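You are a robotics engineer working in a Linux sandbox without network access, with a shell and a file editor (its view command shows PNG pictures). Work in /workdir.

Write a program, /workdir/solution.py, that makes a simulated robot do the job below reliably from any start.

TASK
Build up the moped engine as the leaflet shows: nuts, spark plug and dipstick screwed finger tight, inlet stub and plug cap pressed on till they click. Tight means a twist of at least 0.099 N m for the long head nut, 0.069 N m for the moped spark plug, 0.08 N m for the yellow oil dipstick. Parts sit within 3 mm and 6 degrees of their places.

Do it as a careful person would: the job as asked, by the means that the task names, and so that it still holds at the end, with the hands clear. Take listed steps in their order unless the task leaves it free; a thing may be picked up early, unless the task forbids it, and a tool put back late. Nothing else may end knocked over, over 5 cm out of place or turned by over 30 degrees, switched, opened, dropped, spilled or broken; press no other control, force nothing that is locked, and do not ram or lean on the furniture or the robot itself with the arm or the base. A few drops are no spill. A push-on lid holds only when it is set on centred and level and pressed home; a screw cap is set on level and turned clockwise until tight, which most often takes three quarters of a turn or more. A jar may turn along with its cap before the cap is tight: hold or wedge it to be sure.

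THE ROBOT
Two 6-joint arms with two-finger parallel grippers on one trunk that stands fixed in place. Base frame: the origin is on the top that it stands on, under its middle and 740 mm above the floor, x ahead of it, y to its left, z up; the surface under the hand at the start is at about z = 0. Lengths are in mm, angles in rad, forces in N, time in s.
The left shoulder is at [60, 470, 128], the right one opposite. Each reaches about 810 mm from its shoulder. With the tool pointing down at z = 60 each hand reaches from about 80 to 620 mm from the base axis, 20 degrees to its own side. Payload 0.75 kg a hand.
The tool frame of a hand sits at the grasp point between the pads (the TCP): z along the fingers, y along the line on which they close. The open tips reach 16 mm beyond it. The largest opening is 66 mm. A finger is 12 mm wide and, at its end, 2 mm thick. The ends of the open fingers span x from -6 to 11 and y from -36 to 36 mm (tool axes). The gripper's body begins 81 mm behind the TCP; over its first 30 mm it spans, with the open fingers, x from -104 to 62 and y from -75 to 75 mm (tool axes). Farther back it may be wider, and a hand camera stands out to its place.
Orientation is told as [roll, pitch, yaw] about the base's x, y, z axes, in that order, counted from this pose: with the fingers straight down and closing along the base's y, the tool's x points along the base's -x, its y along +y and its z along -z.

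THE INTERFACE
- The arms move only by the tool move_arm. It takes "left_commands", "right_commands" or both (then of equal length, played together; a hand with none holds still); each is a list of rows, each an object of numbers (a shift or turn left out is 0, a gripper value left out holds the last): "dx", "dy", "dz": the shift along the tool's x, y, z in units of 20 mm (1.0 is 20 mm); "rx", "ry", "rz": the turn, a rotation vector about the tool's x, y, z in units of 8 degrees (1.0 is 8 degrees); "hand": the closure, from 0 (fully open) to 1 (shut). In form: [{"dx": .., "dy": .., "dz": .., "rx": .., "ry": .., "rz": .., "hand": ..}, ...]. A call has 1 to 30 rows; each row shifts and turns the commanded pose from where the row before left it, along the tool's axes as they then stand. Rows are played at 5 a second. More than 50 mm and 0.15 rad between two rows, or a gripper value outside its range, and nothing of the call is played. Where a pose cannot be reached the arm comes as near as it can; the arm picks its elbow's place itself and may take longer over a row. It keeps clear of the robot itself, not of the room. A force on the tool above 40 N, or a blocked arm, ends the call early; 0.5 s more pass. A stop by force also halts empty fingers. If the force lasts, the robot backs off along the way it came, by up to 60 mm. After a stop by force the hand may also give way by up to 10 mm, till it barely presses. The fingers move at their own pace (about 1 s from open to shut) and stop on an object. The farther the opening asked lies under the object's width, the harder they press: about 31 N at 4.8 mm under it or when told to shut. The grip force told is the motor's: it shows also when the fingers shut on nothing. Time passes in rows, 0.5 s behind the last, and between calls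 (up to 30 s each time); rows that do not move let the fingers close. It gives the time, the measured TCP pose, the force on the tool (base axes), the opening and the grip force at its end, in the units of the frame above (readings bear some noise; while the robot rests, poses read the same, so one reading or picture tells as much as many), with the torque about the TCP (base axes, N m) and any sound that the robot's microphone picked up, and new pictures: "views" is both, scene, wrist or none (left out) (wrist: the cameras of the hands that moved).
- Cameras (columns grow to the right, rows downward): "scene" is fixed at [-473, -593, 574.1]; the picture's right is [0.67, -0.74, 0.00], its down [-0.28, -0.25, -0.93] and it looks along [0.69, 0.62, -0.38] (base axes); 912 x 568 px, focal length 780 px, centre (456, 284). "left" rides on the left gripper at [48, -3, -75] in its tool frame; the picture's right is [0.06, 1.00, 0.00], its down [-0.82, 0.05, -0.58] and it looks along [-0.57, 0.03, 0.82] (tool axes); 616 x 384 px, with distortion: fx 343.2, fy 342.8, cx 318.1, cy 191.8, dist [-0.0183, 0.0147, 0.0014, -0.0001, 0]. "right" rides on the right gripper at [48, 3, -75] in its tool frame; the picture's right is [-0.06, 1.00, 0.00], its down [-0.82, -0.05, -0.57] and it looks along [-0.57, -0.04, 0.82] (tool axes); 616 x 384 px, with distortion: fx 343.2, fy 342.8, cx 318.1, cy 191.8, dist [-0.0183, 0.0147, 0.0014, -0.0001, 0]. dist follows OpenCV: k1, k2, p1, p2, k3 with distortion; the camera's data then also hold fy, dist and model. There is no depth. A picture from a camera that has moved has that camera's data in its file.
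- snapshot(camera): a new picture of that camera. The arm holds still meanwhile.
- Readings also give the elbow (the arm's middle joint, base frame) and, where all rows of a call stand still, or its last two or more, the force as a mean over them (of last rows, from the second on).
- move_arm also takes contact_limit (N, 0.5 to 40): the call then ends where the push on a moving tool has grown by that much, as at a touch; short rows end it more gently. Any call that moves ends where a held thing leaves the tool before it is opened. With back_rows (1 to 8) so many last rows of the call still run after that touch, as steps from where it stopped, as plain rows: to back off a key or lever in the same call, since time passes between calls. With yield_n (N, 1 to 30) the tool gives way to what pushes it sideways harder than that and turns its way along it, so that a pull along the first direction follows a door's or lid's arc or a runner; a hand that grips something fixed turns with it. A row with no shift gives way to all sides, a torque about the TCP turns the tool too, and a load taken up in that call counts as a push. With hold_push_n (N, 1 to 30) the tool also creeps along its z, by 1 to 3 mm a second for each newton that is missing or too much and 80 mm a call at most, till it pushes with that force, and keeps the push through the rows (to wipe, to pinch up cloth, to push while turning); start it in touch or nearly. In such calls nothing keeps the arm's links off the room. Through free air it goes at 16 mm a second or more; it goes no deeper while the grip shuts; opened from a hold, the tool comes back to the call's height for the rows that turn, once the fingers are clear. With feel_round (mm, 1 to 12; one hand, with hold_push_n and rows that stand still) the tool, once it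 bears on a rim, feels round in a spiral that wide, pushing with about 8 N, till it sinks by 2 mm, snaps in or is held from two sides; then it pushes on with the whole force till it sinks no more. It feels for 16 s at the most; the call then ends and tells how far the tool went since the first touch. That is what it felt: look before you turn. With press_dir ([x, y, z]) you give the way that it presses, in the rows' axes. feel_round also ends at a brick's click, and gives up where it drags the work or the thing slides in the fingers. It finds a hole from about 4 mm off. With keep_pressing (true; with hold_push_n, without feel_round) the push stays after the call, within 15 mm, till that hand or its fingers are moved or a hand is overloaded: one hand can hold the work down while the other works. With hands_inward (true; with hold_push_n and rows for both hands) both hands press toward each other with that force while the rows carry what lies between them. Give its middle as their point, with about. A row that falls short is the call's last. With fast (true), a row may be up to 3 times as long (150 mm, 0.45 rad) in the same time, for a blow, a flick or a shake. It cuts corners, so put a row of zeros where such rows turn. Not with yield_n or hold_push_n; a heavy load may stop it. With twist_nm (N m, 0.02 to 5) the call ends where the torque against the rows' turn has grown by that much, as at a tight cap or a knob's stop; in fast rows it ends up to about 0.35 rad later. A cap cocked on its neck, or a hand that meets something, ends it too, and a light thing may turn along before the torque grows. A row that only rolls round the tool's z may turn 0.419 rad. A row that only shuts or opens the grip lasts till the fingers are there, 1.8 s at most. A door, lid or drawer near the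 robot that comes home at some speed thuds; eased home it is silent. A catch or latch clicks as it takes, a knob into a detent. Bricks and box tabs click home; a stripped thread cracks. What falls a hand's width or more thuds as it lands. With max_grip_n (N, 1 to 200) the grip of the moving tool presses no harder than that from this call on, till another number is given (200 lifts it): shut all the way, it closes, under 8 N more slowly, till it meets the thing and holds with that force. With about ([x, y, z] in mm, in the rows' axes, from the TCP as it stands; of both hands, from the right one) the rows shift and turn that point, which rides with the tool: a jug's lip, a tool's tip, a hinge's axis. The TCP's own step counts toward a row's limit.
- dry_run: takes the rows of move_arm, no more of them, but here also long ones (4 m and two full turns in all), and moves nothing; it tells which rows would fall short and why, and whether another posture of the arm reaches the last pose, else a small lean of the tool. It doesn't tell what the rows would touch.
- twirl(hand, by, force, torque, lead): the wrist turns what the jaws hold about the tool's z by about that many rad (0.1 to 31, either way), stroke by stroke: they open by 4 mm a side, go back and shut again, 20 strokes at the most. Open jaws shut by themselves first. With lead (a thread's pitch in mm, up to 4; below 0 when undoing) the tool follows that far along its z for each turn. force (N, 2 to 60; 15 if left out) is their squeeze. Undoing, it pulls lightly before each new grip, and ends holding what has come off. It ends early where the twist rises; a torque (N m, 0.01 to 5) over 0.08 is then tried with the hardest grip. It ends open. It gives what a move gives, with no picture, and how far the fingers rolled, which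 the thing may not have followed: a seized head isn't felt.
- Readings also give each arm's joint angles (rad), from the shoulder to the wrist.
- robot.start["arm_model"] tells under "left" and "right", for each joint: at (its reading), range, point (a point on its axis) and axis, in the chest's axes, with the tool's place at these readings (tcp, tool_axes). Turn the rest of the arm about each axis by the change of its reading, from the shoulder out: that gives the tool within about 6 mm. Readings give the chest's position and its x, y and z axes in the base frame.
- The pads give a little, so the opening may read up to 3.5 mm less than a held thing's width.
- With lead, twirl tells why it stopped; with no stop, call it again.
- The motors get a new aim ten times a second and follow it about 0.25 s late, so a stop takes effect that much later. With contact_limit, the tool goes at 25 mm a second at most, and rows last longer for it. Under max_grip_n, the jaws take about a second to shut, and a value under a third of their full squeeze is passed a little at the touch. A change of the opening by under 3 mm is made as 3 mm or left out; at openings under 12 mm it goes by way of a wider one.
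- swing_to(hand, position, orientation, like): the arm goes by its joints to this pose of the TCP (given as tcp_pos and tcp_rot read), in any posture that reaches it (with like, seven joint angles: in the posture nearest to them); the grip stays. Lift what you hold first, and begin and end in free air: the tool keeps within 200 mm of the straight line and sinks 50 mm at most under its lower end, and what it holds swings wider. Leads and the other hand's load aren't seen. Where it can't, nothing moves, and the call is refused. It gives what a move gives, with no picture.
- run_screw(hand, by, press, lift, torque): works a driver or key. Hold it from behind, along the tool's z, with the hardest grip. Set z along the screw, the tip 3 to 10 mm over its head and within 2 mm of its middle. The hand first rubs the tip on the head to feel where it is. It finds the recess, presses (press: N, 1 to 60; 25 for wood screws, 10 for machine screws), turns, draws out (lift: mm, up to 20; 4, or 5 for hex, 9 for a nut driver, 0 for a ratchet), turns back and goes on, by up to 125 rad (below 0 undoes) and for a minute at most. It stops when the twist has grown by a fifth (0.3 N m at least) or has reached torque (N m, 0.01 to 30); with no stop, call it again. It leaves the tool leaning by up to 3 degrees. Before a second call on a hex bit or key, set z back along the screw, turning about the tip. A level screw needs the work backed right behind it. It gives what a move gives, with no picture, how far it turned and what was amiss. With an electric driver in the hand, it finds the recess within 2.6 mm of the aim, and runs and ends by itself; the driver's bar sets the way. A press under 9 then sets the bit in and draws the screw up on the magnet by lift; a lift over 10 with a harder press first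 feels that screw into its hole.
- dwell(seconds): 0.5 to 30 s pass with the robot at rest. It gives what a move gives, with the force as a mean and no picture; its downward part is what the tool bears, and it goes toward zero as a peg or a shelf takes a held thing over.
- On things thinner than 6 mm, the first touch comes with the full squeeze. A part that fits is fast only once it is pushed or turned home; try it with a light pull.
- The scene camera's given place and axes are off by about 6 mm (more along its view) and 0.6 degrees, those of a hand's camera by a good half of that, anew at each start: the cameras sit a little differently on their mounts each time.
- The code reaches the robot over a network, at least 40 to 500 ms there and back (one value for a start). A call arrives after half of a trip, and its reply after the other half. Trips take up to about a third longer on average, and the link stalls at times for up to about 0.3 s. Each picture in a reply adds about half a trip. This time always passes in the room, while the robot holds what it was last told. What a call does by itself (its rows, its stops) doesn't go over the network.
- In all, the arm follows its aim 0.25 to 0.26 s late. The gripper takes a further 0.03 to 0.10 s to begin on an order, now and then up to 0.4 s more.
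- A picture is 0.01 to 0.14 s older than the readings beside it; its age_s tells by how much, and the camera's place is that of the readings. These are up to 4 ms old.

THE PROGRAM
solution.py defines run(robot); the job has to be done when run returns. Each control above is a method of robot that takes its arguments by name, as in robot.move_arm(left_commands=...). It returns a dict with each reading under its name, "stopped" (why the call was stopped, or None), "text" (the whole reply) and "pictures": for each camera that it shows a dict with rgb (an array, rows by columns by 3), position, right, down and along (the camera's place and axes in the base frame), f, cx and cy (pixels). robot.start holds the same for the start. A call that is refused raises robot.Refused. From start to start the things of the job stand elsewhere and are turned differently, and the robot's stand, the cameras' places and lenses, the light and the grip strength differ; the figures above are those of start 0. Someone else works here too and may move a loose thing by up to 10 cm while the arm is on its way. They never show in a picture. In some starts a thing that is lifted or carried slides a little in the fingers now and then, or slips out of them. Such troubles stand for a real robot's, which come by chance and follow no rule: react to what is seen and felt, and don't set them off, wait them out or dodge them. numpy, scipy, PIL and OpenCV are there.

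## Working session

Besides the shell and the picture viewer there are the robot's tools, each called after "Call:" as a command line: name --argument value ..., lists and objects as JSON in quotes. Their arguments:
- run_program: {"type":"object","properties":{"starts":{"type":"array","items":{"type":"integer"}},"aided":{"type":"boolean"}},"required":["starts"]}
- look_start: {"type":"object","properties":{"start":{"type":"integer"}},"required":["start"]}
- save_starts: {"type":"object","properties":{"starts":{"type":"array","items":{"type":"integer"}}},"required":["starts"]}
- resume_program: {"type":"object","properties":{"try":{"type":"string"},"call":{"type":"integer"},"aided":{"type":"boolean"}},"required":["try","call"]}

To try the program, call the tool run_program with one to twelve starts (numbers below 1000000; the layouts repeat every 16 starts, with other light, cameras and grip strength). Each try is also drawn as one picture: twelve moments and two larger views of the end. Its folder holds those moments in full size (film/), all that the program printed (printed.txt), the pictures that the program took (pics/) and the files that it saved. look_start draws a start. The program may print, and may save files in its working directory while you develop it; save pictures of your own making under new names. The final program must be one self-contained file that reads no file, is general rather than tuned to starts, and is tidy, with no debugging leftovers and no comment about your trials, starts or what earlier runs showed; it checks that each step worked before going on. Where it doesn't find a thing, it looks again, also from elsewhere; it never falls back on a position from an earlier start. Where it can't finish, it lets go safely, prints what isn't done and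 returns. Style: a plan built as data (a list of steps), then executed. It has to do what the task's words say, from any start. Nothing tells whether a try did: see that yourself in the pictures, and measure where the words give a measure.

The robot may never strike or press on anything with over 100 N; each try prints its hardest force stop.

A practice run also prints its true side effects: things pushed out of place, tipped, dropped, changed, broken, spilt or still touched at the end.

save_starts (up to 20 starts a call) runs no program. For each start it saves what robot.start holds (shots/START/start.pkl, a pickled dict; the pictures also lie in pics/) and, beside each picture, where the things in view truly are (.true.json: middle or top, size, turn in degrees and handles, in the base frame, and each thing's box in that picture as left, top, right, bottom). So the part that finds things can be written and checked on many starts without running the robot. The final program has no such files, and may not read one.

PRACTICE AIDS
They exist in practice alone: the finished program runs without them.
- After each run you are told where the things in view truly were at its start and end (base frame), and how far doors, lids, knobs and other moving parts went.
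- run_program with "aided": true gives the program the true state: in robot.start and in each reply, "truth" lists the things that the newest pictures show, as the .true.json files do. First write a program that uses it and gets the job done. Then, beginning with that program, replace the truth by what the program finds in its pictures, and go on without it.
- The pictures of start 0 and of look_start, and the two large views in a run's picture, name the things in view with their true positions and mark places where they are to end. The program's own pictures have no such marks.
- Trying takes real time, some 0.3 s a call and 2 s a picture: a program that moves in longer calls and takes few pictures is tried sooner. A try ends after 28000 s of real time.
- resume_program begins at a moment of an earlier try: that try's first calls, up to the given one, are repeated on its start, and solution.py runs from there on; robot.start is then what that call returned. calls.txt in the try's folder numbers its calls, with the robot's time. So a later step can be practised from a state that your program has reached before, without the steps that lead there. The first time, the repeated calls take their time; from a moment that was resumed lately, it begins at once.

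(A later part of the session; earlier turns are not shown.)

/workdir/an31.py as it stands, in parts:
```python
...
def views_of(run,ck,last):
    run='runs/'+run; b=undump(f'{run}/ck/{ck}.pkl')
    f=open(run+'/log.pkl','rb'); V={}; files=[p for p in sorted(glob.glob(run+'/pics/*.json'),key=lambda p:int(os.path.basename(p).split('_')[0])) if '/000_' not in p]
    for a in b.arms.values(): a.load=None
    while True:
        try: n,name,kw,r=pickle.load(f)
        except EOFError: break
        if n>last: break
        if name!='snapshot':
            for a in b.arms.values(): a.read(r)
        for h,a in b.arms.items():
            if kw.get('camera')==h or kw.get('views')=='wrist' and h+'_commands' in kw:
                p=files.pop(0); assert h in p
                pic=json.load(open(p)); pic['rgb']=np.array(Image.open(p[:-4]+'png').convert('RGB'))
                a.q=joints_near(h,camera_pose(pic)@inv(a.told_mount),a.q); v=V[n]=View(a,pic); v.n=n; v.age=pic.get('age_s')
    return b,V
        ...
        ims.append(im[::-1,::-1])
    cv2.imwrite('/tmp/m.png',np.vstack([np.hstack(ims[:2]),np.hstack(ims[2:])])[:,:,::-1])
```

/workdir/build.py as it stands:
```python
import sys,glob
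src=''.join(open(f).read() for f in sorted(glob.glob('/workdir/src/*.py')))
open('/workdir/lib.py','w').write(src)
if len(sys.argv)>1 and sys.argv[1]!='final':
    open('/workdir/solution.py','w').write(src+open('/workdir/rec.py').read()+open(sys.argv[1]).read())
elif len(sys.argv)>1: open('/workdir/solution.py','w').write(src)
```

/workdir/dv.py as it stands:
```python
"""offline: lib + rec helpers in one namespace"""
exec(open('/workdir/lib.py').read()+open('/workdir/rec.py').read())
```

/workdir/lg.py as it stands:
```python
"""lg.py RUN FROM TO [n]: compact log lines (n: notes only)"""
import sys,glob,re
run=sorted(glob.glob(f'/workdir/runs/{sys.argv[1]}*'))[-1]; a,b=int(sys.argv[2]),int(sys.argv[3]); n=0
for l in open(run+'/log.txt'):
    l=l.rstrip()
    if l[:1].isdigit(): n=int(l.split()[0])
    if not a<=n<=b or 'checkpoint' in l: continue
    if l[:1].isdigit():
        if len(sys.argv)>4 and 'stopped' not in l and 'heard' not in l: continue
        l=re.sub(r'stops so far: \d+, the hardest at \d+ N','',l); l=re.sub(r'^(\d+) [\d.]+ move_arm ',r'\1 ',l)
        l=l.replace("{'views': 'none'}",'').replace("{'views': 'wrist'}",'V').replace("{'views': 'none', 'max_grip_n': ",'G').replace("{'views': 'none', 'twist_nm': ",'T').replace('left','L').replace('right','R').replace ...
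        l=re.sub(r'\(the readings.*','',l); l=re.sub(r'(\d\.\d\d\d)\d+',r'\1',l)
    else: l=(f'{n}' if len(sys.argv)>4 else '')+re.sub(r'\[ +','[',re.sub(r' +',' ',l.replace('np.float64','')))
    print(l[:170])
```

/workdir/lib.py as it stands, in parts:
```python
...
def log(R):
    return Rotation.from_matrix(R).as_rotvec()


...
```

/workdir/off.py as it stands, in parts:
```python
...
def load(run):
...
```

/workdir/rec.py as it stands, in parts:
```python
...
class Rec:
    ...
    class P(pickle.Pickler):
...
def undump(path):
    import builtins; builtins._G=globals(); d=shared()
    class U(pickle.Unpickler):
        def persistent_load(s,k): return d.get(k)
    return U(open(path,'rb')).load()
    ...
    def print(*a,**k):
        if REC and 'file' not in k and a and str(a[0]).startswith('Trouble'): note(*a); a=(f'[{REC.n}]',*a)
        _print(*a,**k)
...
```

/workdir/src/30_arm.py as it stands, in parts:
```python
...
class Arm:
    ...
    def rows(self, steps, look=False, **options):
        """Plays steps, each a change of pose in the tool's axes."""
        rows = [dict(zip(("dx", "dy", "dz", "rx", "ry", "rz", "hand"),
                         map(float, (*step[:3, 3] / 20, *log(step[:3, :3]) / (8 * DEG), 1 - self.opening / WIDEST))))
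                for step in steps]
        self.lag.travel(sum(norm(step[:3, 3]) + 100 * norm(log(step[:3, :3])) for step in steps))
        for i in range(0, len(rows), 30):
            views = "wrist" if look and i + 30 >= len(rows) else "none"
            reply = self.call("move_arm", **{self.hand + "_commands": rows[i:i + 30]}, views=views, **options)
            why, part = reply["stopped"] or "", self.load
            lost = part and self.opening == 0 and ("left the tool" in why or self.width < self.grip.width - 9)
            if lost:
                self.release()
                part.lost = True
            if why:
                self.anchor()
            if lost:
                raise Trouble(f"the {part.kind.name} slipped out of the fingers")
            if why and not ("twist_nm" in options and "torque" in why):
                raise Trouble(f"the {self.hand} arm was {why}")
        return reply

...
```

```bash
cd /workdir && python3 lg.py 033_start0 319 380 | grep -v "fit best" | cut -c1-150 | head -60
```

```text
319 L 16 V [283.9 190.1 297.2] [1.8 -2.1 3.0] [0.04 0.04 0.02] 39.8 0.0
 # sits True [-0. -0. -1.8] False
 # pick washer [208. -176. 21.] ((-3.0), 'right', 'z', -3, 'd', 4, 'open', 29, 'tilt', 1) 0.0s
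 # pick washer [208. -136. 21.] ((-3.0), 'right', 'z', -3, 'd', 4, 'open', 29, 'tilt', 3) 0.0s
 # pick washer [209. -96. 21.] ((-3.0), 'right', 'z', -3, 'd', 4, 'open', 29, 'tilt', 4) 0.0s
 # pick washer [207. -216. 21.] ((-3.0), 'right', 'z', -3, 'd', 4, 'open', 29, 'tilt', 2) 0.0s
 # pick washer [208. -176. 21.] ((-3.0), 'right', 'z', -3, 'd', 4, 'open', 29, 'tilt', 1) 0.0s
320 L 14  [271.6 402.7 291.9] [2.1 -0.3 2.2] [-0.02 0.04 -0.03] 39.8 0.1
321 R 16 V [223.5 -162.1 83.1] [0.1 -2.7 -0.6] [-0.01 0.01 -0.07] 24.1 0.0
322 R 22 V [201.0 -166.5 87.2] [0.4 3.0 0.0] [-0.03 0.07 0.05] 24.1 0.1
 # sight washer 2 33.53287759199674 True [208. -176. 21.] -> [187.8 -175.2 13.5] axis [0. 0. 1.]
 # pick washer [188. -175. 13.] ((-5.1), 'right', 'z', -3, 'd', 4, 'open', 29, 'tilt', 0) 0.0s
323 R 2 G200} [200.7 -167.6 88.0] [0.5 0.3 0.0] [0.04 0.01 0.04] 29.2 0.0
324 R 12 V [196.4 -171.7 57.7] [0.9 1.6 -0.8] [0.02 0.0 -0.01] 29.2 0.0
325 R 3  [195.5 -173.0 38.6] [0.1 1.0 1.0] [0.01 0.01 0.02] 29.2 0.2
326 R 2  [193.7 -172.4 37.4] [-0.1 0.4 1.4] [-0.02 0.0 0.05] 29.2 0.0
327 R 3  [193.7 -171.6 27.7] [-1.4 -2.7 12.9] [-0.14 0.16 -0.04] 29.2 0.1
328 R 2 G200} [194.8 -172.3 27.6] [-0.4 -1.6 12.7] [-0.17 0.13 -0.03] 15.0 31.2
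329 R 7 V [195.3 -170.9 58.9] [0.1 0.2 -2.5] [-0.01 0.0 0.0] 15.0 30.7
 # held moved [-1.4 -0.4 -0.1] [0. -0.2 0. ] off plan [0.2 -0.4 2.7] [0. 0.1 0. ] q0.62
330 R 16 V [144.6 42.8 33.4] [-0.8 -3.0 1.1] [0.03 0.0 -0.01] 15.0 31.1
 # held moved [-0.2 -0.2 0.2] [-0. 0.5 -0. ] off plan [0. -0.5 2.9] [-0. 0.6 0. ] q0.68
331 R 5  [142.0 42.4 17.7] [0.0 0.6 1.1] [-0.06 0.01 -0.01] 15.0 30.5
332 R 2 G200} [141.8 41.1 15.8] [0.9 -2.2 1.1] [-0.02 0.04 0.04] 26.9 0.1
333 R 4  [141.0 40.3 46.1] [-1.1 1.1 -1.7] [-0.01 -0.02 0.02] 26.9 0.1
 # pick washer [141. 37. 4.] ((-2.0), 'left', 'z', -3, 'd', 4, 'open', 29, 'tilt', 0) 0.0s
334 R 19  [273.5 -398.5 289.4] [-1.5 0.4 -3.4] [0.02 -0.02 -0.03] 26.9 0.0
335 L 18 V [138.6 45.9 71.7] [0.2 1.0 0.5] [0.02 0.02 0.04] 39.8 0.0
336 L 21 V [155.0 40.1 69.1] [-0.8 4.1 0.3] [-0.04 0.0 0.09] 39.8 0.0
 # sight washer 2 33.53287759199674 True [141. 37. 4.] -> [139.9 35.3 1.5] axis [0. 0. 1.]
 # pick washer [140. 35. 1.] ((-2.0), 'left', 'z', -3, 'd', 4, 'open', 29, 'tilt', 0) 0.0s
337 L 2 G200} [156.1 39.5 69.1] [-0.7 1.3 -0.8] [0.04 0.06 0.01] 28.7 0.0
338 L 18 V [143.6 28.7 46.7] [-0.4 1.7 -0.1] [0.03 0.04 -0.03] 28.7 0.0
339 L 4  [141.9 31.2 26.4] [0.9 0.1 0.9] [0.06 -0.02 -0.03] 28.7 0.1
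340 L 3  [142.5 31.6 16.0] [-2.4 8.7 9.7] [0.0 0.17 -0.09] 28.7 0.0
341 L 2 G200} [137.9 29.2 15.9] [-2.2 4.4 8.4] [0.1 0.16 0.0] 15.6 31.0
342 L 7 V [138.4 32.3 44.2] [0.4 -1.1 -2.3] [-0.04 0.02 0.0] 15.6 31.1
 # held moved [-0.8 -0.2 0.2] [0. 0.3 -0. ] off plan [-0.6 -0.2 3.2] [0. 0.5 -0. ] q0.55
343 L 17 V [330.7 114.1 255.0] [-3.1 3.5 -2.3] [0.01 -0.04 0.05] 15.6 31.2
344 L 11 V [364.7 140.3 255.5] [-0.9 1.7 -0.7] [0.04 0.01 0.09] 15.6 30.8
345 L 18 V [350.8 92.3 258.0] [0.6 -0.1 0.2] [0.03 0.06 0.06] 15.6 31.3
 # fit line_up moved [-0.1 -0.3 -0.3] [-0. 0. -0.] q0.48 n265
346 L 18 V [326.2 124.5 232.6] [2.8 -3.5 1.6] [-0.01 0.02 -0.05] 15.6 31.1
 # held moved [0.1 -0.1 -0.1] [-0. -0.3 0. ] off plan [-0.5 -0.3 3.1] [0. 0.2 0. ] q0.63
347 R 18 V [261.6 16.9 243.3] [-1.2 -3.5 -1.6] [0.02 0.01 -0.04] 26.9 0.0
348 R 13 V [226.2 44.9 249.8] [-0.4 -3.5 -2.4] [0.02 -0.01 0.06] 26.9 0.1
349 R 15  [273.8 -396.9 293.9] [1.6 1.0 0.0] [-0.03 0.0 -0.02] 26.9 0.0
 # witness [218, 220] sees [0. 0.3 0.1] [0.1 -0.8 -0. ] off plan [-0.5 -0. 3.2] [0.1 -0.6 0. ] q0.55
350 L 2  [324.8 123.8 233.0] [-0.6 0.1 0.3] [0.03 0.0 0.05] 15.5 30.7
351 L 7 V [325.0 123.4 221.6] [-0.6 -1.6 1.3] [0.03 0.03 0.01] 15.0 31.0
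 # held moved [0.5 0.3 -0.1] [0. 0. 0.] off plan [-0. -0. 3.] [0. 0.2 0. ] q0.54
 # entered [0.3 -1.1 -5.5]
352 L 4  [325.1 123.4 214.3] [0.3 -0.9 1.2] [0.04 0.06 -0.02] 15.0 30.8
353 L 2  [325.0 123.7 214.3] [-1.7 0.4 -1.5] [-0.02 -0.01 0.01] 15.0 31.2
354 L 2 G200} [325.0 124.2 214.4] [-0.1 0.8 -1.0] [-0.04 -0.03 0.04] 24.8 0.0
355 L 4  [323.5 125.1 246.9] [-2.4 3.2 -2.5] [0.01 -0.07 0.06] 24.8 0.1
356 L 16 V [313.7 115.4 265.7] [-1.1 2.5 -0.4] [0.02 0.05 0.04] 24.8 0.1
357 L 30 V [315.1 136.7 264.8] [1.9 -2.5 1.7] [0.06 0.0 -0.03] 24.8 0.0
 # sits True [-0.2 -0. -0.9] False
 # pick washer [208. -136. 21.] ((-3.0), 'right', 'z', -3, 'd', 4, 'open', 29, 'tilt', 3) 0.0s
```

```bash
cd /workdir && cat > pv.py <<'E'
"""pv.py RUN call,call,... [cols] -> /tmp/m.png of the raw pictures of those calls"""
import sys,glob,pickle,os,cv2,numpy as np
run=sorted(glob.glob(f'/workdir/runs/{sys.argv[1]}*'))[-1]; want=[int(x) for x in sys.argv[2].split(',')]; cols=int(sys.argv[3]) if len(sys.argv)>3 else 2
files=[p for p in sorted(glob.glob(run+'/pics/*.png'),key=lambda p:int(os.path.basename(p).split('_')[0])) if '/000_' not in p]
f=open(run+'/log.pkl','rb'); P={}
while True:
    try: n,name,kw,r=pickle.load(f)
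    except EOFError: break
    for h in('left','right'):
        if kw.get('camera')==h or kw.get('views')=='wrist' and h+'_commands' in kw: P[n]=files.pop(0) if files else None
ims=[]
for n in want:
    n=min(P,key=lambda k:abs(k-n)); im=(255*(cv2.imread(P[n])/255.)**.75).astype(np.uint8)[::-1,::-1].copy(); cv2.putText(im,f'{n} {P[n][-9:-4]}',(3,15),0,.5,(0,255,0)); ims.append(im)
while len(ims)%cols: ims.append(ims[0]*0)
cv2.imwrite('/tmp/m.png',np.vstack([np.hstack(ims[i:i+cols]) for i in range(0,len(ims),cols)]))
E
python3 pv.py 033_start0 321,359,398,467
```

```text
(no output)
```

View /tmp/m.png

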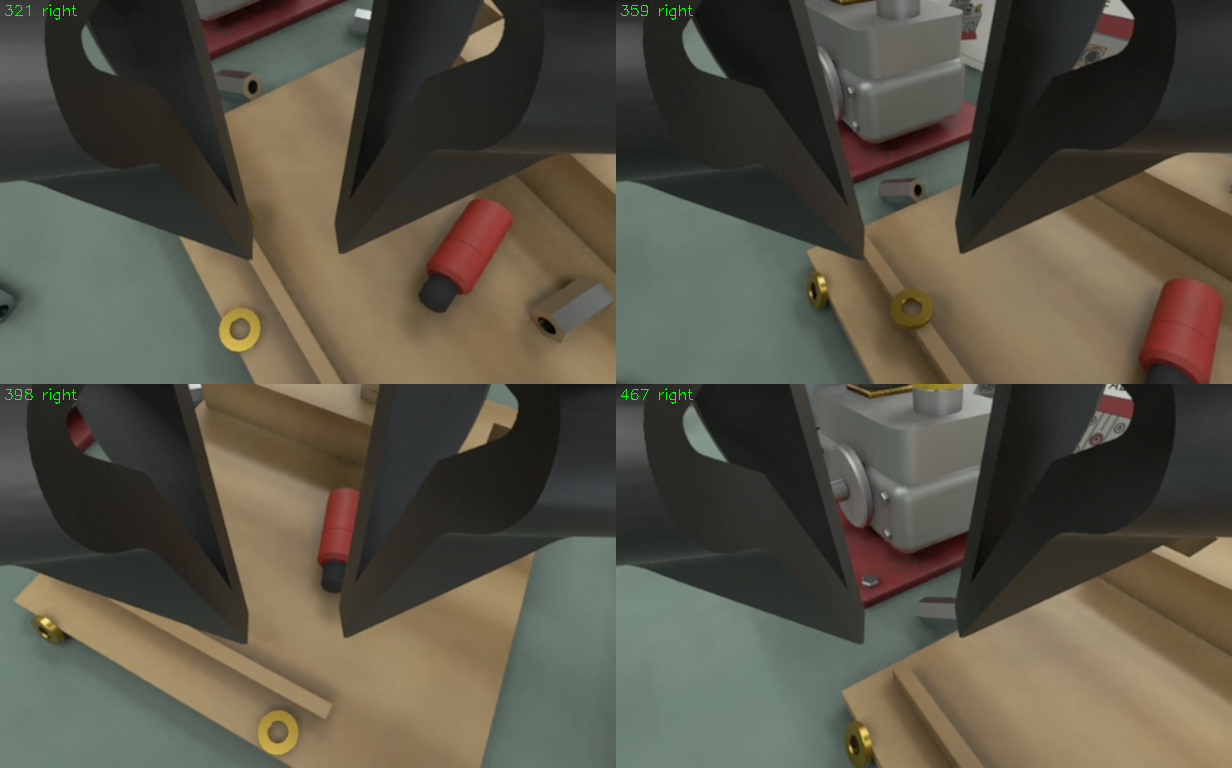

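```bash
cd /workdir && python3 lg.py 033_start0 119 146 | grep -v "fit best" | cut -c1-170; python3 pv.py 033_start0 32,58,120,128,133,140 2
```

```text
119 L 30  [285.4 287.9 284.2] [2.2 -2.0 0.7] [-0.01 0.04 0.01] 43.9 0.0
120 L 14  [270.1 404.3 292.4] [1.7 -1.1 1.1] [0.02 -0.02 -0.06] 43.9 0.0
121 R 14 V [460.9 -259.6 92.2] [-2.5 -1.2 0.1] [-0.05 0.02 -0.06] 46.1 0.0
122 R 21 V [464.7 -231.6 93.0] [-2.8 -1.8 -1.0] [0.0 0.0 0.05] 46.1 0.0
 # sight dipstick 2 51.62978354511309 True [472. -251. 13.] -> [471.3 -251.2 13.7] axis [-0.83 0.55 -0.01]
 # pick dipstick [471. -251. 14.] ((-4.2), 'right', 'z', 17.5, 'd', 9, 'open', 26, 'tilt', 12) 0.1s
123 R 2 G200} [465.2 -231.6 93.3] [-0.7 -1.3 -0.8] [0.0 0.09 0.01] 26.2 0.1
124 R 11 V [489.5 -259.6 51.3] [-3.9 -1.8 -0.3] [-0.04 -0.01 -0.04] 26.2 0.1
125 R 3  [487.0 -258.0 38.1] [-0.9 -0.2 0.9] [-0.01 0.0 0.08] 26.2 0.0
126 R 2  [486.2 -259.9 37.8] [0.3 -0.2 0.7] [0.03 -0.05 0.0] 26.2 0.0
127 R 3  [484.6 -256.3 20.8] [1.2 -1.1 1.1] [-0.04 0.03 -0.02] 26.2 0.1
128 R 2 G200} [484.4 -256.2 20.6] [0.8 -0.6 4.3] [0.06 -0.01 -0.03] 14.3 31.6
129 R 7 V [490.1 -261.3 49.2] [0.4 0.4 -2.2] [0.05 -0.02 0.01] 14.3 31.4
 # held moved [0.2 -0.5 0.7] [0.2 0.5 -1.8] off plan [1.2 -0.5 2.1] [0.2 0.6 -1.8] q0.63
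130 R 20 V [228.8 -134.0 178.2] [2.5 1.2 -0.7] [-0.05 -0.03 0.09] 4.4 31.2
 # bring TROUBLE the dipstick slipped out of the fingers
 # Trouble: the dipstick slipped out of the fingers.
131 R 2 G200} [228.7 -133.6 178.7] [1.7 2.0 -0.9] [-0.08 0.04 0.0] 14.5 0.1  heard: thud
 # pick dipstick [224. -123. 188.] None 0.0s
132 R 19 V [252.7 -117.8 268.2] [-3.3 -2.4 -1.3] [0.03 0.0 -0.03] 14.5 0.0
133 R 12 V [251.9 -97.0 292.6] [0.8 1.6 0.4] [0.02 0.03 0.06] 14.5 0.1
134 R 18 V [142.3 -127.4 249.8] [1.2 0.3 1.0] [0.01 -0.02 -0.03] 14.5 0.0
135 R 18 V [132.9 -167.2 259.2] [0.9 3.1 1.5] [-0.04 -0.02 0.06] 14.5 0.1
136 R 24 V [302.6 -199.2 259.4] [-1.9 -3.1 -2.0] [0.01 0.04 -0.04] 14.5 0.0
137 R 18 V [351.0 -138.8 260.6] [-3.6 -4.0 -2.4] [0.02 -0.01 0.04] 14.5 0.0
 # sight dipstick 6 161.6297835451131 True [224. -123. 188.] -> [146.6 -215.3 15.9] axis [0.2 0.88 -0.44]
138 R 16 V [161.0 -199.1 96.3] [1.3 3.2 0.0] [-0.03 0.01 -0.01] 14.5 0.1
139 R 30 V [168.8 -212.1 93.8] [0.5 3.4 -0.7] [-0.02 -0.01 -0.01] 14.5 0.0
140 R 16 V [160.0 -232.0 93.2] [1.2 1.5 1.4] [-0.04 0.01 0.06] 14.5 0.1
 # sight dipstick 3 51.62978354511309 True [147. -215. 16.] -> [146.2 -215.2 16. ] axis [0.18 0.87 -0.46]
 # pick dipstick [146. -215. 16.] ((-4.0), 'right', 'z', 17.5, 'd', 9, 'open', 26, 'tilt', 0) 0.1s
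141 R 2 G200} [160.0 -232.3 92.8] [1.4 2.9 0.2] [-0.07 0.01 0.01] 26.4 0.0
142 R 12 V [150.2 -214.2 57.8] [-0.4 -1.6 0.3] [-0.02 -0.01 0.01] 26.4 0.0
143 R 3  [149.8 -214.5 45.1] [0.6 0.7 1.5] [-0.06 0.02 0.03] 26.4 0.1
144 R 2  [147.9 -214.0 44.3] [-0.1 0.9 0.9] [-0.04 0.04 -0.01] 26.4 0.0
145 R 4  [148.6 -214.7 24.6] [-0.1 -1.2 1.4] [0.03 0.01 -0.02] 26.4 0.1
146 R 2 G200} [148.7 -215.7 24.4] [0.3 -0.5 3.9] [0.03 0.01 0.01] 14.3 31.5
```

View /tmp/m.png

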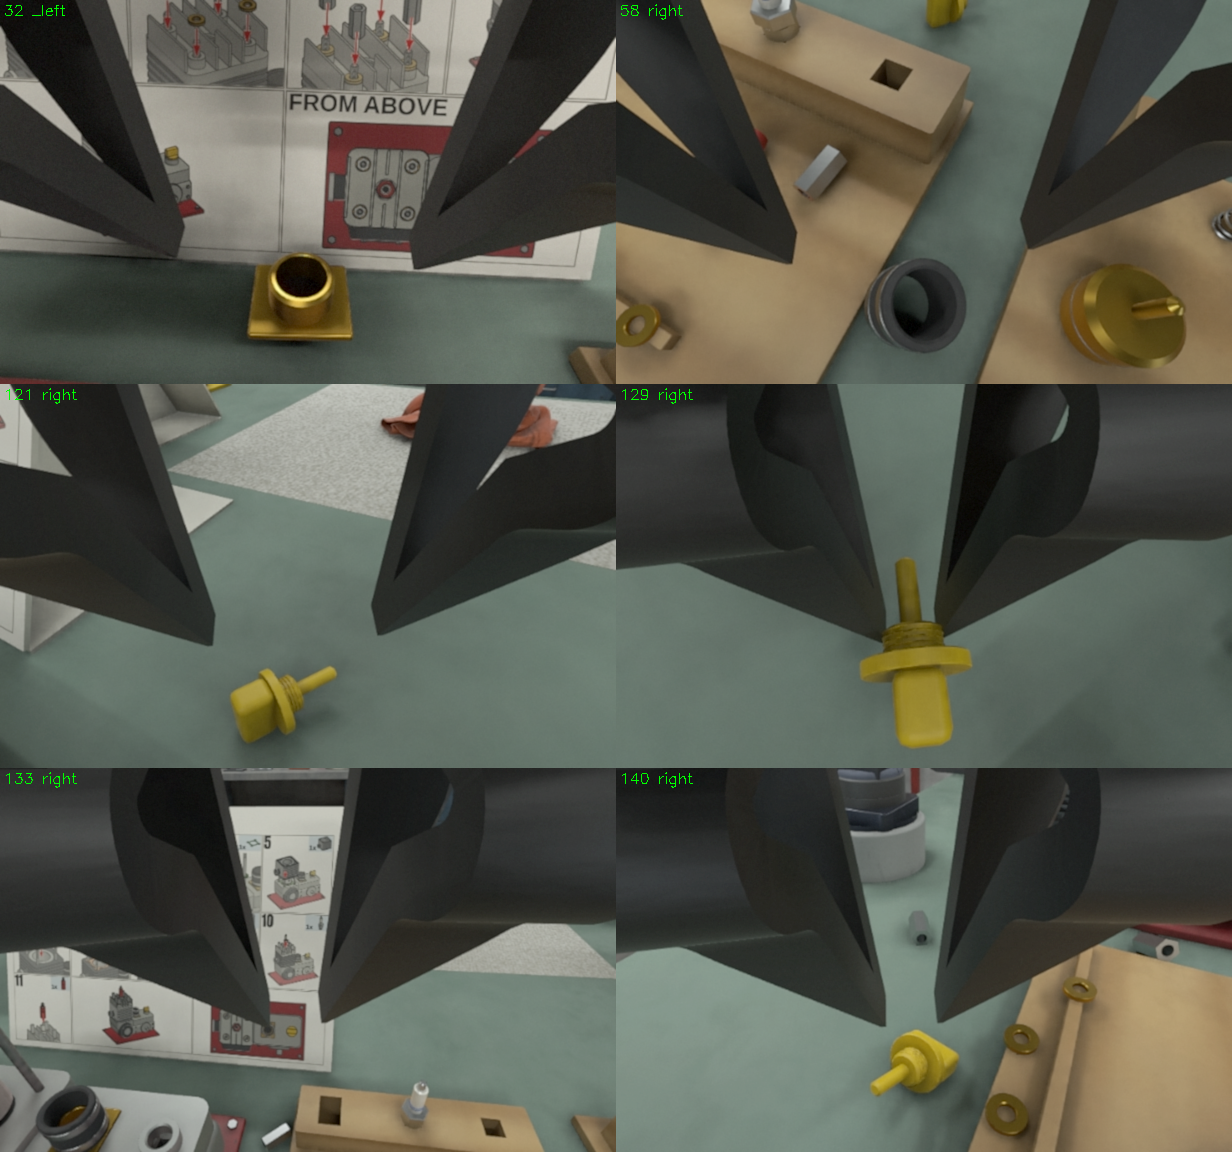

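```bash
cd /workdir && cat runs/033_start7/printed.txt | head -30; python3 lg.py 033_start7 570 660 | grep -v "fit best" | cut -c1-150 | head -120
```

```text
block@57 stub@107 dipstick@196 gasket@218 barrel@242 gasket@261 head@282 washer@308 washer@349 [380] Trouble: the washer sits askew in the fingers.
[403] Trouble: the washer sits askew in the fingers.
[429] Trouble: the washer sits askew in the fingers.
[456] Trouble: the washer sits askew in the fingers.
[482] Trouble: the washer sits askew in the fingers.
[492] Trouble: a pose is out of reach.
washer@518 washer@557 [608] Trouble: the head nut does not go in.
[635] Trouble: the head nut sits askew in the fingers.
[661] Trouble: the head nut sits askew in the fingers.
[686] Trouble: the head nut sits askew in the fingers.
[713] Trouble: the head nut sits askew in the fingers.
[739] Trouble: the head nut sits askew in the fingers.
nut@846 nut@952 nut@1071 [1082] Trouble: the fingers missed the head nut.
[1082] Trouble: a pose is out of reach.
[1123] Trouble: the right arm was stopped in row 17 (right hand): the force on the tool passed its limit at 50 N (the readings are from after the stop); the commanded pose is now the measured one.
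[1144] Trouble: the right arm was stopped in row 13 (right hand): the arm was blocked (hand on something outside); the commanded pose is now the measured one.
[1153] Trouble: the right hand finds no clear way.
[1153] Trouble: the right hand finds no clear way.
[1153] Trouble: the right hand finds no clear way.
[1153] Trouble: the right hand finds no clear way.
GAVE UP the head nut could not be mounted
570 L 17 V [11.3 76.7 46.6] [0.8 3.1 1.2] [-0.01 0.05 -0.03] 24.9 0.0  L hand out of reach approached as far as the arm can: row 13 (row 13: the arm w
571 L 18  [291.2 390.6 297.1] [-1.3 0.1 -2.4] [0.03 -0.02 0.05] 24.9 0.1
 # witness [221, 221] sees [0.9 -1.1 1.7] [-0.5 0.4 0.8] off plan [1.5 -1. 1.1] [2.1 -0.1 1.1] q0.57
572 R 4  [144.0 33.2 18.2] [-0.7 0.5 1.3] [-0.01 0.04 -0.06] 13.8 32.4
573 R 2 G200} [144.9 32.5 17.2] [-0.3 1.4 1.7] [-0.01 -0.02 0.0] 24.8 0.1
574 R 4  [144.8 31.4 48.3] [-0.5 -1.4 -1.4] [0.0 -0.04 0.03] 24.8 0.0
 # pick head nut [140. 37. 10.] ((-4.0), 'right', 'z', 4, 'd', 9, 'open', 26, 'tilt', 0) 0.1s
575 R 9 V [146.9 26.4 79.8] [-0.2 4.5 -0.6] [-0.05 0.01 -0.03] 24.8 0.1
576 R 21 V [133.2 38.5 84.3] [-0.2 -2.5 0.2] [0.01 0.04 -0.02] 24.8 0.0
 # sight head nut 2 40.26892268629323 True [140. 37. 10.] -> [139.7 37. 6.8] axis [0.23 0.97 0.02]
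 # pick head nut [140. 37. 7.] ((-4.0), 'right', 'z', 4, 'd', 5.5, 'open', 26, 'tilt', 0) 0.1s
577 R 2 G200} [133.1 38.6 84.3] [-0.4 -2.1 0.4] [-0.05 0.01 0.04] 24.8 0.1
578 R 20 V [148.0 53.5 49.4] [-0.5 -2.9 -0.7] [-0.06 -0.04 -0.04] 24.8 0.2
579 R 3  [148.6 52.0 32.3] [-0.3 1.4 1.0] [-0.06 0.02 0.02] 24.8 0.0
580 R 3  [148.7 52.6 16.3] [0.6 1.2 1.2] [-0.04 0.0 0.08] 24.8 0.0
581 R 2 G200} [148.6 52.5 15.9] [0.3 0.8 3.8] [-0.14 -0.01 0.06] 13.8 32.9
582 R 7 V [148.7 51.5 44.0] [-1.2 -0.3 -2.0] [0.05 -0.05 0.0] 13.8 33.0
 # held moved [0.2 0.2 0.2] [-0.6 0.5 0.1] off plan [0.7 0.2 -0.3] [-0.6 0.5 0.1] q0.62
583 R 30  [228.8 -134.7 175.7] [2.6 2.7 0.0] [-0.03 -0.07 -0.02] 13.8 32.7
584 R 4 V [228.6 -134.9 175.7] [1.4 1.4 0.1] [-0.01 -0.06 -0.01] 13.8 33.0
 # held moved [0. -0.1 0. ] [0.5 0.1 0.1] off plan [0.7 0.1 -0.3] [-0.1 0.5 0.2] q0.71
585 L 25 V [237.4 -58.6 229.2] [-1.5 3.7 -1.3] [-0.02 0.0 0.07] 24.9 0.0
586 L 22 V [139.5 -99.6 201.6] [-1.2 -2.0 0.4] [0.06 0.01 0.03] 24.9 0.0
587 L 19  [291.6 392.5 295.4] [-2.2 -0.4 -3.1] [0.01 -0.07 0.05] 24.9 0.1
 # witness [170, 167] sees [-2.3 -0.6 0.7] [-0.2 0.6 -0.3] off plan [-1.6 -0.4 0.4] [-0.3 1.1 -0.1] q0.81
588 L 2 G200} [291.7 392.5 295.6] [-1.9 -0.1 -1.7] [0.0 -0.05 0.02] 24.9 0.0
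589 L 20 V [201.4 -107.9 236.5] [-1.8 5.7 -2.3] [0.03 0.04 0.06] 24.9 0.0
590 L 3  [204.8 -117.2 218.7] [-0.4 5.4 -1.2] [0.07 0.03 -0.02] 24.9 0.1
591 L 3  [207.2 -123.5 204.7] [-1.4 4.8 -0.7] [0.03 0.02 -0.02] 24.9 0.1
592 L 2 G200} [208.1 -124.9 205.6] [-0.1 0.1 1.9] [0.05 -0.01 -0.07] 12.0 33.2
593 R 2 G200} [228.5 -136.5 176.3] [1.1 2.3 -0.6] [0.04 0.01 0.03] 24.8 0.1
594 R 5  [253.1 -172.4 201.3] [0.6 -0.4 -1.8] [0.04 -0.04 -0.01] 24.8 0.1
595 R 18  [274.3 -404.6 289.4] [0.5 0.4 -3.1] [0.04 0.01 -0.07] 24.8 0.0
596 snapshot {'camera': 'L'}
 # held moved [0.1 0.5 0.1] [0.1 -0. -1.6] off plan [-0.9 0.5 -3.3] [0.1 -0.6 -1.6] q0.68
597 L 17 V [334.7 157.4 256.7] [2.4 -4.1 1.1] [0.01 0.0 0.02] 12.0 32.9
598 L 18 V [368.6 162.6 258.9] [-3.5 2.2 -2.5] [-0.01 0.01 0.02] 12.0 33.1
599 L 8 V [318.4 156.7 253.7] [2.9 -3.1 0.9] [-0.02 0.02 -0.05] 12.0 33.4
 # fit line_up moved [0.1 -0.7 -0. ] [0. -0. -0.] q0.47 n245
600 L 18 V [325.1 168.4 246.7] [2.7 -3.7 2.0] [0.05 0.04 -0.05] 12.0 33.3
 # held moved [0.1 -0.3 -0.1] [-0.2 0. 2.4] off plan [-0.8 0.2 -3.4] [-0. -0.6 0.8] q0.61
601 R 22 V [306.2 51.7 262.2] [-1.7 -1.5 -1.3] [-0.04 0.02 -0.02] 24.8 0.1
602 R 12 V [351.3 52.6 260.0] [5.0 6.0 2.8] [-0.07 0.02 -0.02] 24.8 0.0
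603 R 23  [274.7 -403.6 289.2] [2.3 1.3 1.9] [0.02 -0.01 0.02] 24.8 0.1
 # witness [220, 221] sees [-1.1 -0.5 0.4] [0.1 -0.6 0.9] off plan [-2. -0.3 -3. ] [0. -1.3 1.7] q0.55
604 L 3  [322.6 170.1 242.4] [2.8 -3.0 1.4] [0.08 0.02 -0.05] 12.0 32.8
605 L 2  [321.3 171.4 241.9] [3.8 -2.1 0.8] [0.04 -0.03 -0.06] 12.0 32.9
606 L 7 V [321.5 171.1 240.8] [1.4 -1.6 9.1] [0.11 0.06 0.05] 12.0 32.7
 # held moved [0. 0. 0.] [-0. 0.1 -0.4] off plan [-0.8 0.2 -3.4] [-0. -0.6 0.4] q0.64
607 L 13 V [322.9 169.8 240.8] [2.1 -4.2 8.7] [-0.01 0.02 -0.05] 12.0 32.6
 # held moved [-0. 0.2 -0. ] [0. 0.4 -1. ] off plan [-0.9 0.4 -3.4] [-0. -0.2 -0.6] q0.63
608 L 13 V [322.8 169.8 240.8] [4.0 -4.4 9.1] [-0.01 0.03 -0.02] 12.0 33.1
 # held moved [0.1 -0.2 -0.1] [-0.1 0.2 1.4] off plan [-0.8 0.2 -3.5] [-0.1 0. 0.9] q0.63
 # enter TROUBLE the head nut does not go in
 # Trouble: the head nut does not go in.
609 L 3  [324.4 169.4 251.0] [-2.5 1.9 -2.4] [-0.06 0.03 0.0] 12.0 33.4
610 snapshot {'camera': 'L'}
 # held moved [-0.1 0.3 -0. ] [0. -0.1 -3. ] off plan [-0.9 0.6 -3.5] [-0.1 -0. -2.1] q0.62
611 R 22 V [305.3 51.0 266.2] [-2.6 -4.9 -2.1] [0.05 -0.07 -0.05] 24.8 0.0
612 R 14 V [350.2 52.3 266.6] [-4.1 -5.6 -2.8] [0.02 -0.03 -0.07] 24.8 0.1
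613 R 23  [273.9 -404.2 289.4] [1.9 1.0 1.7] [0.04 -0.03 0.05] 24.8 0.1
 # witness [221, 221] sees [-0. -0.1 1. ] [0.1 0.2 2.3] off plan [-0.9 0.4 -2.6] [0. 0.1 0.2] q0.52
614 L 20 V [129.0 21.6 43.5] [0.0 -0.6 0.7] [0.07 0.02 0.02] 12.0 32.9
 # held moved [0. -0.2 0.1] [0.1 0.1 2.3] off plan [-0.9 0.3 -3.4] [-0. 0. 0.2] q0.66
615 L 5  [130.0 16.8 29.2] [-0.1 -0.7 0.7] [0.03 -0.03 -0.05] 12.0 32.4
616 L 2 G200} [129.9 16.8 28.9] [-0.1 -1.0 1.1] [0.02 -0.01 -0.06] 24.0 0.0
617 L 4  [130.4 24.1 60.6] [-0.6 -0.5 -0.9] [-0.06 0.03 0.03] 24.0 0.0
 # pick head nut [132. 26. 13.] ((-0.0), 'left', 'z', 15, 'd', 4, 'open', 26, 'tilt', 0) 0.1s
618 L 9 V [138.0 37.5 84.7] [0.9 -4.1 -0.3] [0.06 0.02 0.04] 24.0 0.1
619 L 24 V [152.3 27.6 80.3] [-1.0 3.5 -0.7] [-0.04 -0.03 -0.04] 24.0 0.0
 # sight head nut 2 40.26892268629323 True [132. 26. 13.] -> [131.3 25. 13.3] axis [0. 0. 1.]
 # pick head nut [131. 25. 13.] ((-0.0), 'left', 'z', 15, 'd', 4, 'open', 26, 'tilt', 0) 0.1s
620 L 2 G200} [152.9 27.2 80.3] [0.0 2.1 0.6] [0.06 0.0 -0.02] 26.9 0.1
621 L 23 V [132.5 21.9 56.3] [0.8 -3.2 -1.5] [0.03 0.02 0.05] 26.9 0.1
622 L 3  [129.5 21.1 44.3] [0.8 0.8 1.3] [0.08 0.03 -0.06] 26.9 0.1
623 L 2  [129.4 17.6 44.1] [0.3 1.2 0.7] [0.07 -0.02 -0.09] 26.9 0.0
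624 L 2  [129.4 17.2 44.0] [0.2 3.4 0.8] [0.03 0.0 -0.02] 26.9 0.0
625 L 2  [128.5 15.6 44.0] [-0.7 0.5 -0.5] [0.0 0.0 -0.01] 26.9 0.0
626 L 3  [129.8 19.7 29.3] [1.0 -0.4 2.1] [0.03 0.04 -0.03] 26.9 0.0
627 L 2 G200} [130.2 20.7 28.1] [0.2 1.6 2.8] [-0.06 0.01 -0.02] 11.4 32.8
628 L 7 V [130.0 24.1 60.0] [-0.2 -0.5 -2.2] [-0.01 -0.01 0.02] 11.4 33.0
 # held moved [-0.7 0.4 -0.1] [-0. 0.5 -1.5] off plan [-6.2 0.4 -3.1] [-0. -0.4 -1.5] q0.66
629 L 19 V [321.2 160.1 253.5] [2.4 -3.6 1.6] [0.07 0.0 0.03] 11.4 33.3
630 L 26 V [333.4 176.1 254.6] [2.1 -1.8 0.4] [-0.02 -0.06 -0.05] 11.4 32.5
631 L 8 V [299.9 211.8 253.1] [2.7 -1.3 0.6] [0.0 0.01 -0.01] 11.4 33.1
 # fit line_up moved [-0.6 -0.7 0. ] [0. 0. -0.] q0.51 n251
632 L 18 V [319.6 174.6 246.2] [-1.9 1.9 -1.8] [0.02 0.05 0.04] 11.4 33.3
 # held moved [0. -0.1 -0. ] [0. -0. 1.6] off plan [-6.2 0.3 -3.1] [-0. -0.4 0.1] q0.64
633 R 23 V [302.2 53.5 260.5] [-2.0 -2.0 -0.9] [-0.09 0.06 -0.05] 24.8 0.1
634 R 12 V [224.9 94.5 266.1] [-1.2 -7.2 -1.9] [-0.01 0.01 0.07] 24.8 0.1
635 R 19  [273.7 -402.8 290.2] [0.0 -0.2 -0.2] [-0.01 -0.02 -0.02] 24.8 0.0
 # witness [217, 221] sees [0.1 -0.3 -0.6] [0. -0.3 -0.3] off plan [-6.1 -0. -3.7] [0. -0.7 -0.2] q0.58
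 # enter TROUBLE the head nut sits askew in the fingers
 # Trouble: the head nut sits askew in the fingers.
636 snapshot {'camera': 'L'}
 # held moved [-0. -0. -0.] [-0.1 0. -0.1] off plan [-6.2 0.3 -3.1] [-0.1 -0.3 0.1] q0.62
637 R 22 V [303.8 50.7 259.3] [-2.8 -4.3 -1.9] [0.02 0.01 -0.05] 24.8 0.0
638 R 12 V [225.7 93.4 265.9] [-1.0 -5.8 -2.8] [0.02 0.04 0.07] 24.8 0.1
639 R 19  [274.0 -403.8 289.1] [-0.6 0.5 -2.6] [0.03 -0.03 -0.04] 24.8 0.1
 # witness [219, 221] sees [0. -0.3 -0.5] [0.1 -0.4 0.9] off plan [-6.2 0. -3.6] [0. -0.7 1. ] q0.62
640 L 20 V [128.4 27.3 41.8] [0.1 -1.2 1.4] [0.05 -0.03 0.03] 11.4 33.5
 # held moved [0. 0.1 -0. ] [0.1 0.1 0.3] off plan [-6.2 0.4 -3.1] [0. -0.2 0.4] q0.66
641 L 5  [128.3 24.8 27.9] [0.0 3.7 3.8] [0.0 0.02 -0.03] 11.4 32.9
642 L 2 G200} [128.2 23.3 26.3] [-0.8 2.8 0.6] [-0.04 -0.01 -0.02] 24.4 0.1
643 L 4  [127.3 30.8 60.0] [-0.4 -0.1 -3.3] [-0.05 -0.04 0.04] 24.4 0.1
 # pick head nut [130. 29. 13.] ((-0.0), 'left', 'z', 15, 'd', 4, 'open', 26, 'tilt', 0) 0.1s
644 L 9 V [135.1 40.6 84.6] [0.3 -3.4 -0.2] [0.03 0.03 0.03] 24.4 0.0
645 L 24 V [150.0 30.3 79.6] [-1.4 3.8 -0.8] [-0.05 -0.04 -0.03] 24.4 0.1
 # sight head nut 2 40.26892268629323 True [130. 29. 13.] -> [129.9 27.9 13.3] axis [0. 0. 1.]
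 # pick head nut [130. 28. 13.] ((-0.0), 'left', 'z', 15, 'd', 4, 'open', 26, 'tilt', 0) 0.1s
646 L 2 G200} [150.1 30.1 79.7] [-1.6 3.1 0.7] [-0.04 -0.02 -0.06] 24.4 0.1
647 L 22 V [130.5 25.5 55.1] [0.6 0.3 0.5] [-0.03 0.01 0.03] 24.4 0.1
648 L 3  [128.1 26.1 42.1] [0.7 -0.6 1.9] [0.04 -0.06 -0.07] 24.4 0.0
649 L 2  [128.2 21.6 42.0] [-0.5 1.7 0.7] [0.05 -0.02 -0.03] 24.4 0.1
650 L 2  [128.1 19.9 43.9] [-0.1 3.2 -0.5] [0.03 0.01 -0.03] 24.4 0.0
651 L 2  [128.1 17.5 44.6] [0.0 2.2 0.5] [-0.03 -0.01 -0.05] 24.4 0.0
652 L 3  [126.7 23.3 28.4] [0.1 -0.5 1.9] [0.04 0.0 0.02] 24.4 0.0
653 L 2 G200} [127.4 24.5 27.1] [-0.7 1.6 2.0] [-0.07 -0.02 0.0] 11.2 33.1
654 L 7 V [126.9 28.3 60.8] [-0.5 -0.6 -2.4] [-0.03 -0.04 0.03] 11.2 32.4
 # held moved [0.7 0.5 0.1] [0. -0. -0.5] off plan [-5.9 0.5 -3.9] [0. -0.8 -0.5] q0.68
```

```bash
cd /workdir && python3 build.py && grep -h "out of reach\|fell short\|as far as" runs/033_start*/log.txt | cut -c1-60,150-520 | head -20; cat > an32.py <<'E'
from dv import *
import sys
run='runs/'+sys.argv[1]
for l in open(run+'/ck/list.txt'):
    n=int(l.split()[0])
    if not int(sys.argv[2])<=n<=int(sys.argv[3]): continue
    b=undump(f'{run}/ck/{n}.pkl'); a=b.arms[sys.argv[4]]
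    print(n,(a.lag.value[:12]*1e3).round(1),(np.sqrt(np.diag(a.lag.doubt))[:6]*1e3).round(1))
E
python3 an32.py 033_start7 480 1100 left
```

```text
1340 3446.2 move_arm right 30 {'views': 'none'} [129.3, 67.2ched as far as the arm can: row 7 (row 7: the arm is stretched; short by 4.0 mm and 0.017 rad)
1350 3486.4 move_arm right 26 {'views': 'wrist'} [76.3, 12.3ed as far as the arm can: row 8 (row 8: the arm would meet the robot's body; short by 16.0 mm and 0.14 rad)
1351 3487.3 move_arm right 13 {'views': 'none'} [77.1, 12.0,d as far as the arm can: row 1 (row 1: the arm would meet the robot's body; short by 26.0 mm and 0.122 rad)
1353 3489.2 move_arm right 8 {'views': 'none'} [77.1, 11.8,  as far as the arm can: row 1 (row 1: the arm would meet the robot's body; short by 41.0 mm and 0.087 rad)
  # bring TROUBLE a pose is out of reach
  # Trouble: a pose is out of reach.
  # bring TROUBLE a pose is out of reach
  # Trouble: a pose is out of reach.
  # bring TROUBLE a pose is out of reach
  # Trouble: a pose is out of reach.
1474 3895.1 move_arm right 13 {'views': 'wrist'} [211.4, 97.ed as far as the arm can: row 9 (row 9: the arm is stretched; short by 6.0 mm and 0.035 rad) stops so far: 4, the hardest at 61 N
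  # Trouble: a pose is out of reach.
570 1880.0 move_arm left 17 {'views': 'wrist'} [11.3, 76.7, s far as the arm can: row 13 (row 13: the arm would meet the robot's body; short by 4.0 mm and 0.035 rad)
1074 3276.9 move_arm right 16 {'views': 'wrist'} [24.2, 119.hed as far as the arm can: row 7 (row 7: the arm would meet the robot's body; short by 1.0 mm and 0.07 rad)
1078 3289.0 move_arm right 3 {'views': 'none'} [22.3, 130.5,as far as the arm can: row 1 (row 1: the arm would meet the robot's body; short by 13.0 mm and 0.14 rad)
1079 3290.1 move_arm right 3 {'views': 'none'} [21.8, 130.5, as far as the arm can: row 1 (row 1: the arm would meet the robot's body; short by 13.0 mm and 0.122 rad)
1080 3291.2 move_arm right 3 {'views': 'none'} [20.1, 128.1,d as far as the arm can: row 1 (row 1: the arm would meet the robot's body; short by 12.0 mm and 0.105 rad)
1081 3292.9 move_arm right 12 {'views': 'none'} [27.0, 150.7ed as far as the arm can: row 3 (row 3: the arm is stretched; short by 14.0 mm and 0.14 rad)
1082 3294.0 move_arm right 12 {'views': 'none'} [27.2, 148.4as far as the arm can: row 1 (row 1: joint 2 at its end (1 is at the shoulder); short by 7.0 mm and 0.105 rad)
  # Trouble: a pose is out of reach.
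502 [  0.7 -10.5 -14.9  -3.6   3.3  -2.6   5.2  10.6   6.5   3.1   2.2   6.5] [1.  1.6 2.7 1.4 1.7 1.4]
518 [  0.3  -8.3 -14.7  -3.    3.6  -2.9   5.1   9.9   6.7   3.1   2.1   6.5] [1.1 1.8 2.4 1.3 1.6 1.4]
542 [  0.2  -9.8 -13.6  -3.2   3.8  -3.    5.    9.8   6.9   3.    2.1   6.5] [1.2 1.6 2.9 1.3 1.8 1.6]
557 [ -0.9  -8.  -13.9  -2.4   4.2  -3.4   4.9   9.5   6.9   3.2   2.    6.6] [1.1 2.  2.5 1.3 1.7 1.4]
596 [  0.8 -16.5  -7.5   1.7  -2.8 -11.9   5.9  11.1   8.6   4.5   3.9   8. ] [1.3 4.  3.2 1.5 1.8 1.8]
628 [ -0.  -18.7  12.3   0.8 -14.4 -16.7   6.2  12.7  10.    5.1   6.2   9. ] [1.2 1.8 2.7 1.4 1.8 1.7]
654 [ -2.2 -21.3  16.1   0.9 -16.9 -19.4   6.   14.4  11.3   5.    6.7   8.3] [1.2 1.7 2.6 1.4 1.8 1.7]
679 [ -2.7 -23.2  19.4   1.5 -17.2 -19.7   5.8  16.   12.5   4.9   6.8   8.3] [1.2 1.8 2.6 1.3 1.9 1.7]
705 [ -2.5 -22.1  17.1   1.8 -17.9 -20.6   6.   15.4  13.3   4.9   6.9   8.1] [1.2 1.8 2.7 1.3 2.  1.6]
731 [ -3.4 -22.   16.1   2.5 -18.1 -20.9   5.1  16.   14.6   4.6   7.    7.3] [1.2 1.8 2.8 1.3 2.  1.6]
756 [ -4.2 -19.1  18.7   3.9 -18.  -22.9   5.2  15.3  15.1   4.6   7.    7.2] [1.1 1.9 3.4 1.4 2.1 1.6]
846 [ -4.3 -26.2  16.3   3.6 -16.3 -16.4   5.1  16.   16.    4.8   8.4   7.8] [2.1 2.7 3.7 1.8 2.  2.1]
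873 [ -2.8 -18.4  11.8   3.5 -11.7 -10.    5.2  15.9  15.8   4.7   8.2   8.7] [1.7 1.7 3.5 1.7 2.  2. ]
952 [ -4.2 -14.8  -3.3   1.9  -2.9  -2.1   6.3  10.7  15.5   4.9   9.    9.3] [2.  2.5 3.3 2.  2.2 2.4]
993 [-1.  -9.3 -7.8  2.  -4.6 -2.5  5.2  9.6 11.3  5.3  7.5  8.8] [1.4 2.1 3.  1.8 2.  2.1]
1071 [ -0.9 -11.6 -11.1   2.4  -1.8  -2.7   5.8  10.   10.4   4.8   6.8   7.6] [1.6 2.4 2.7 1.7 2.1 2. ]
```

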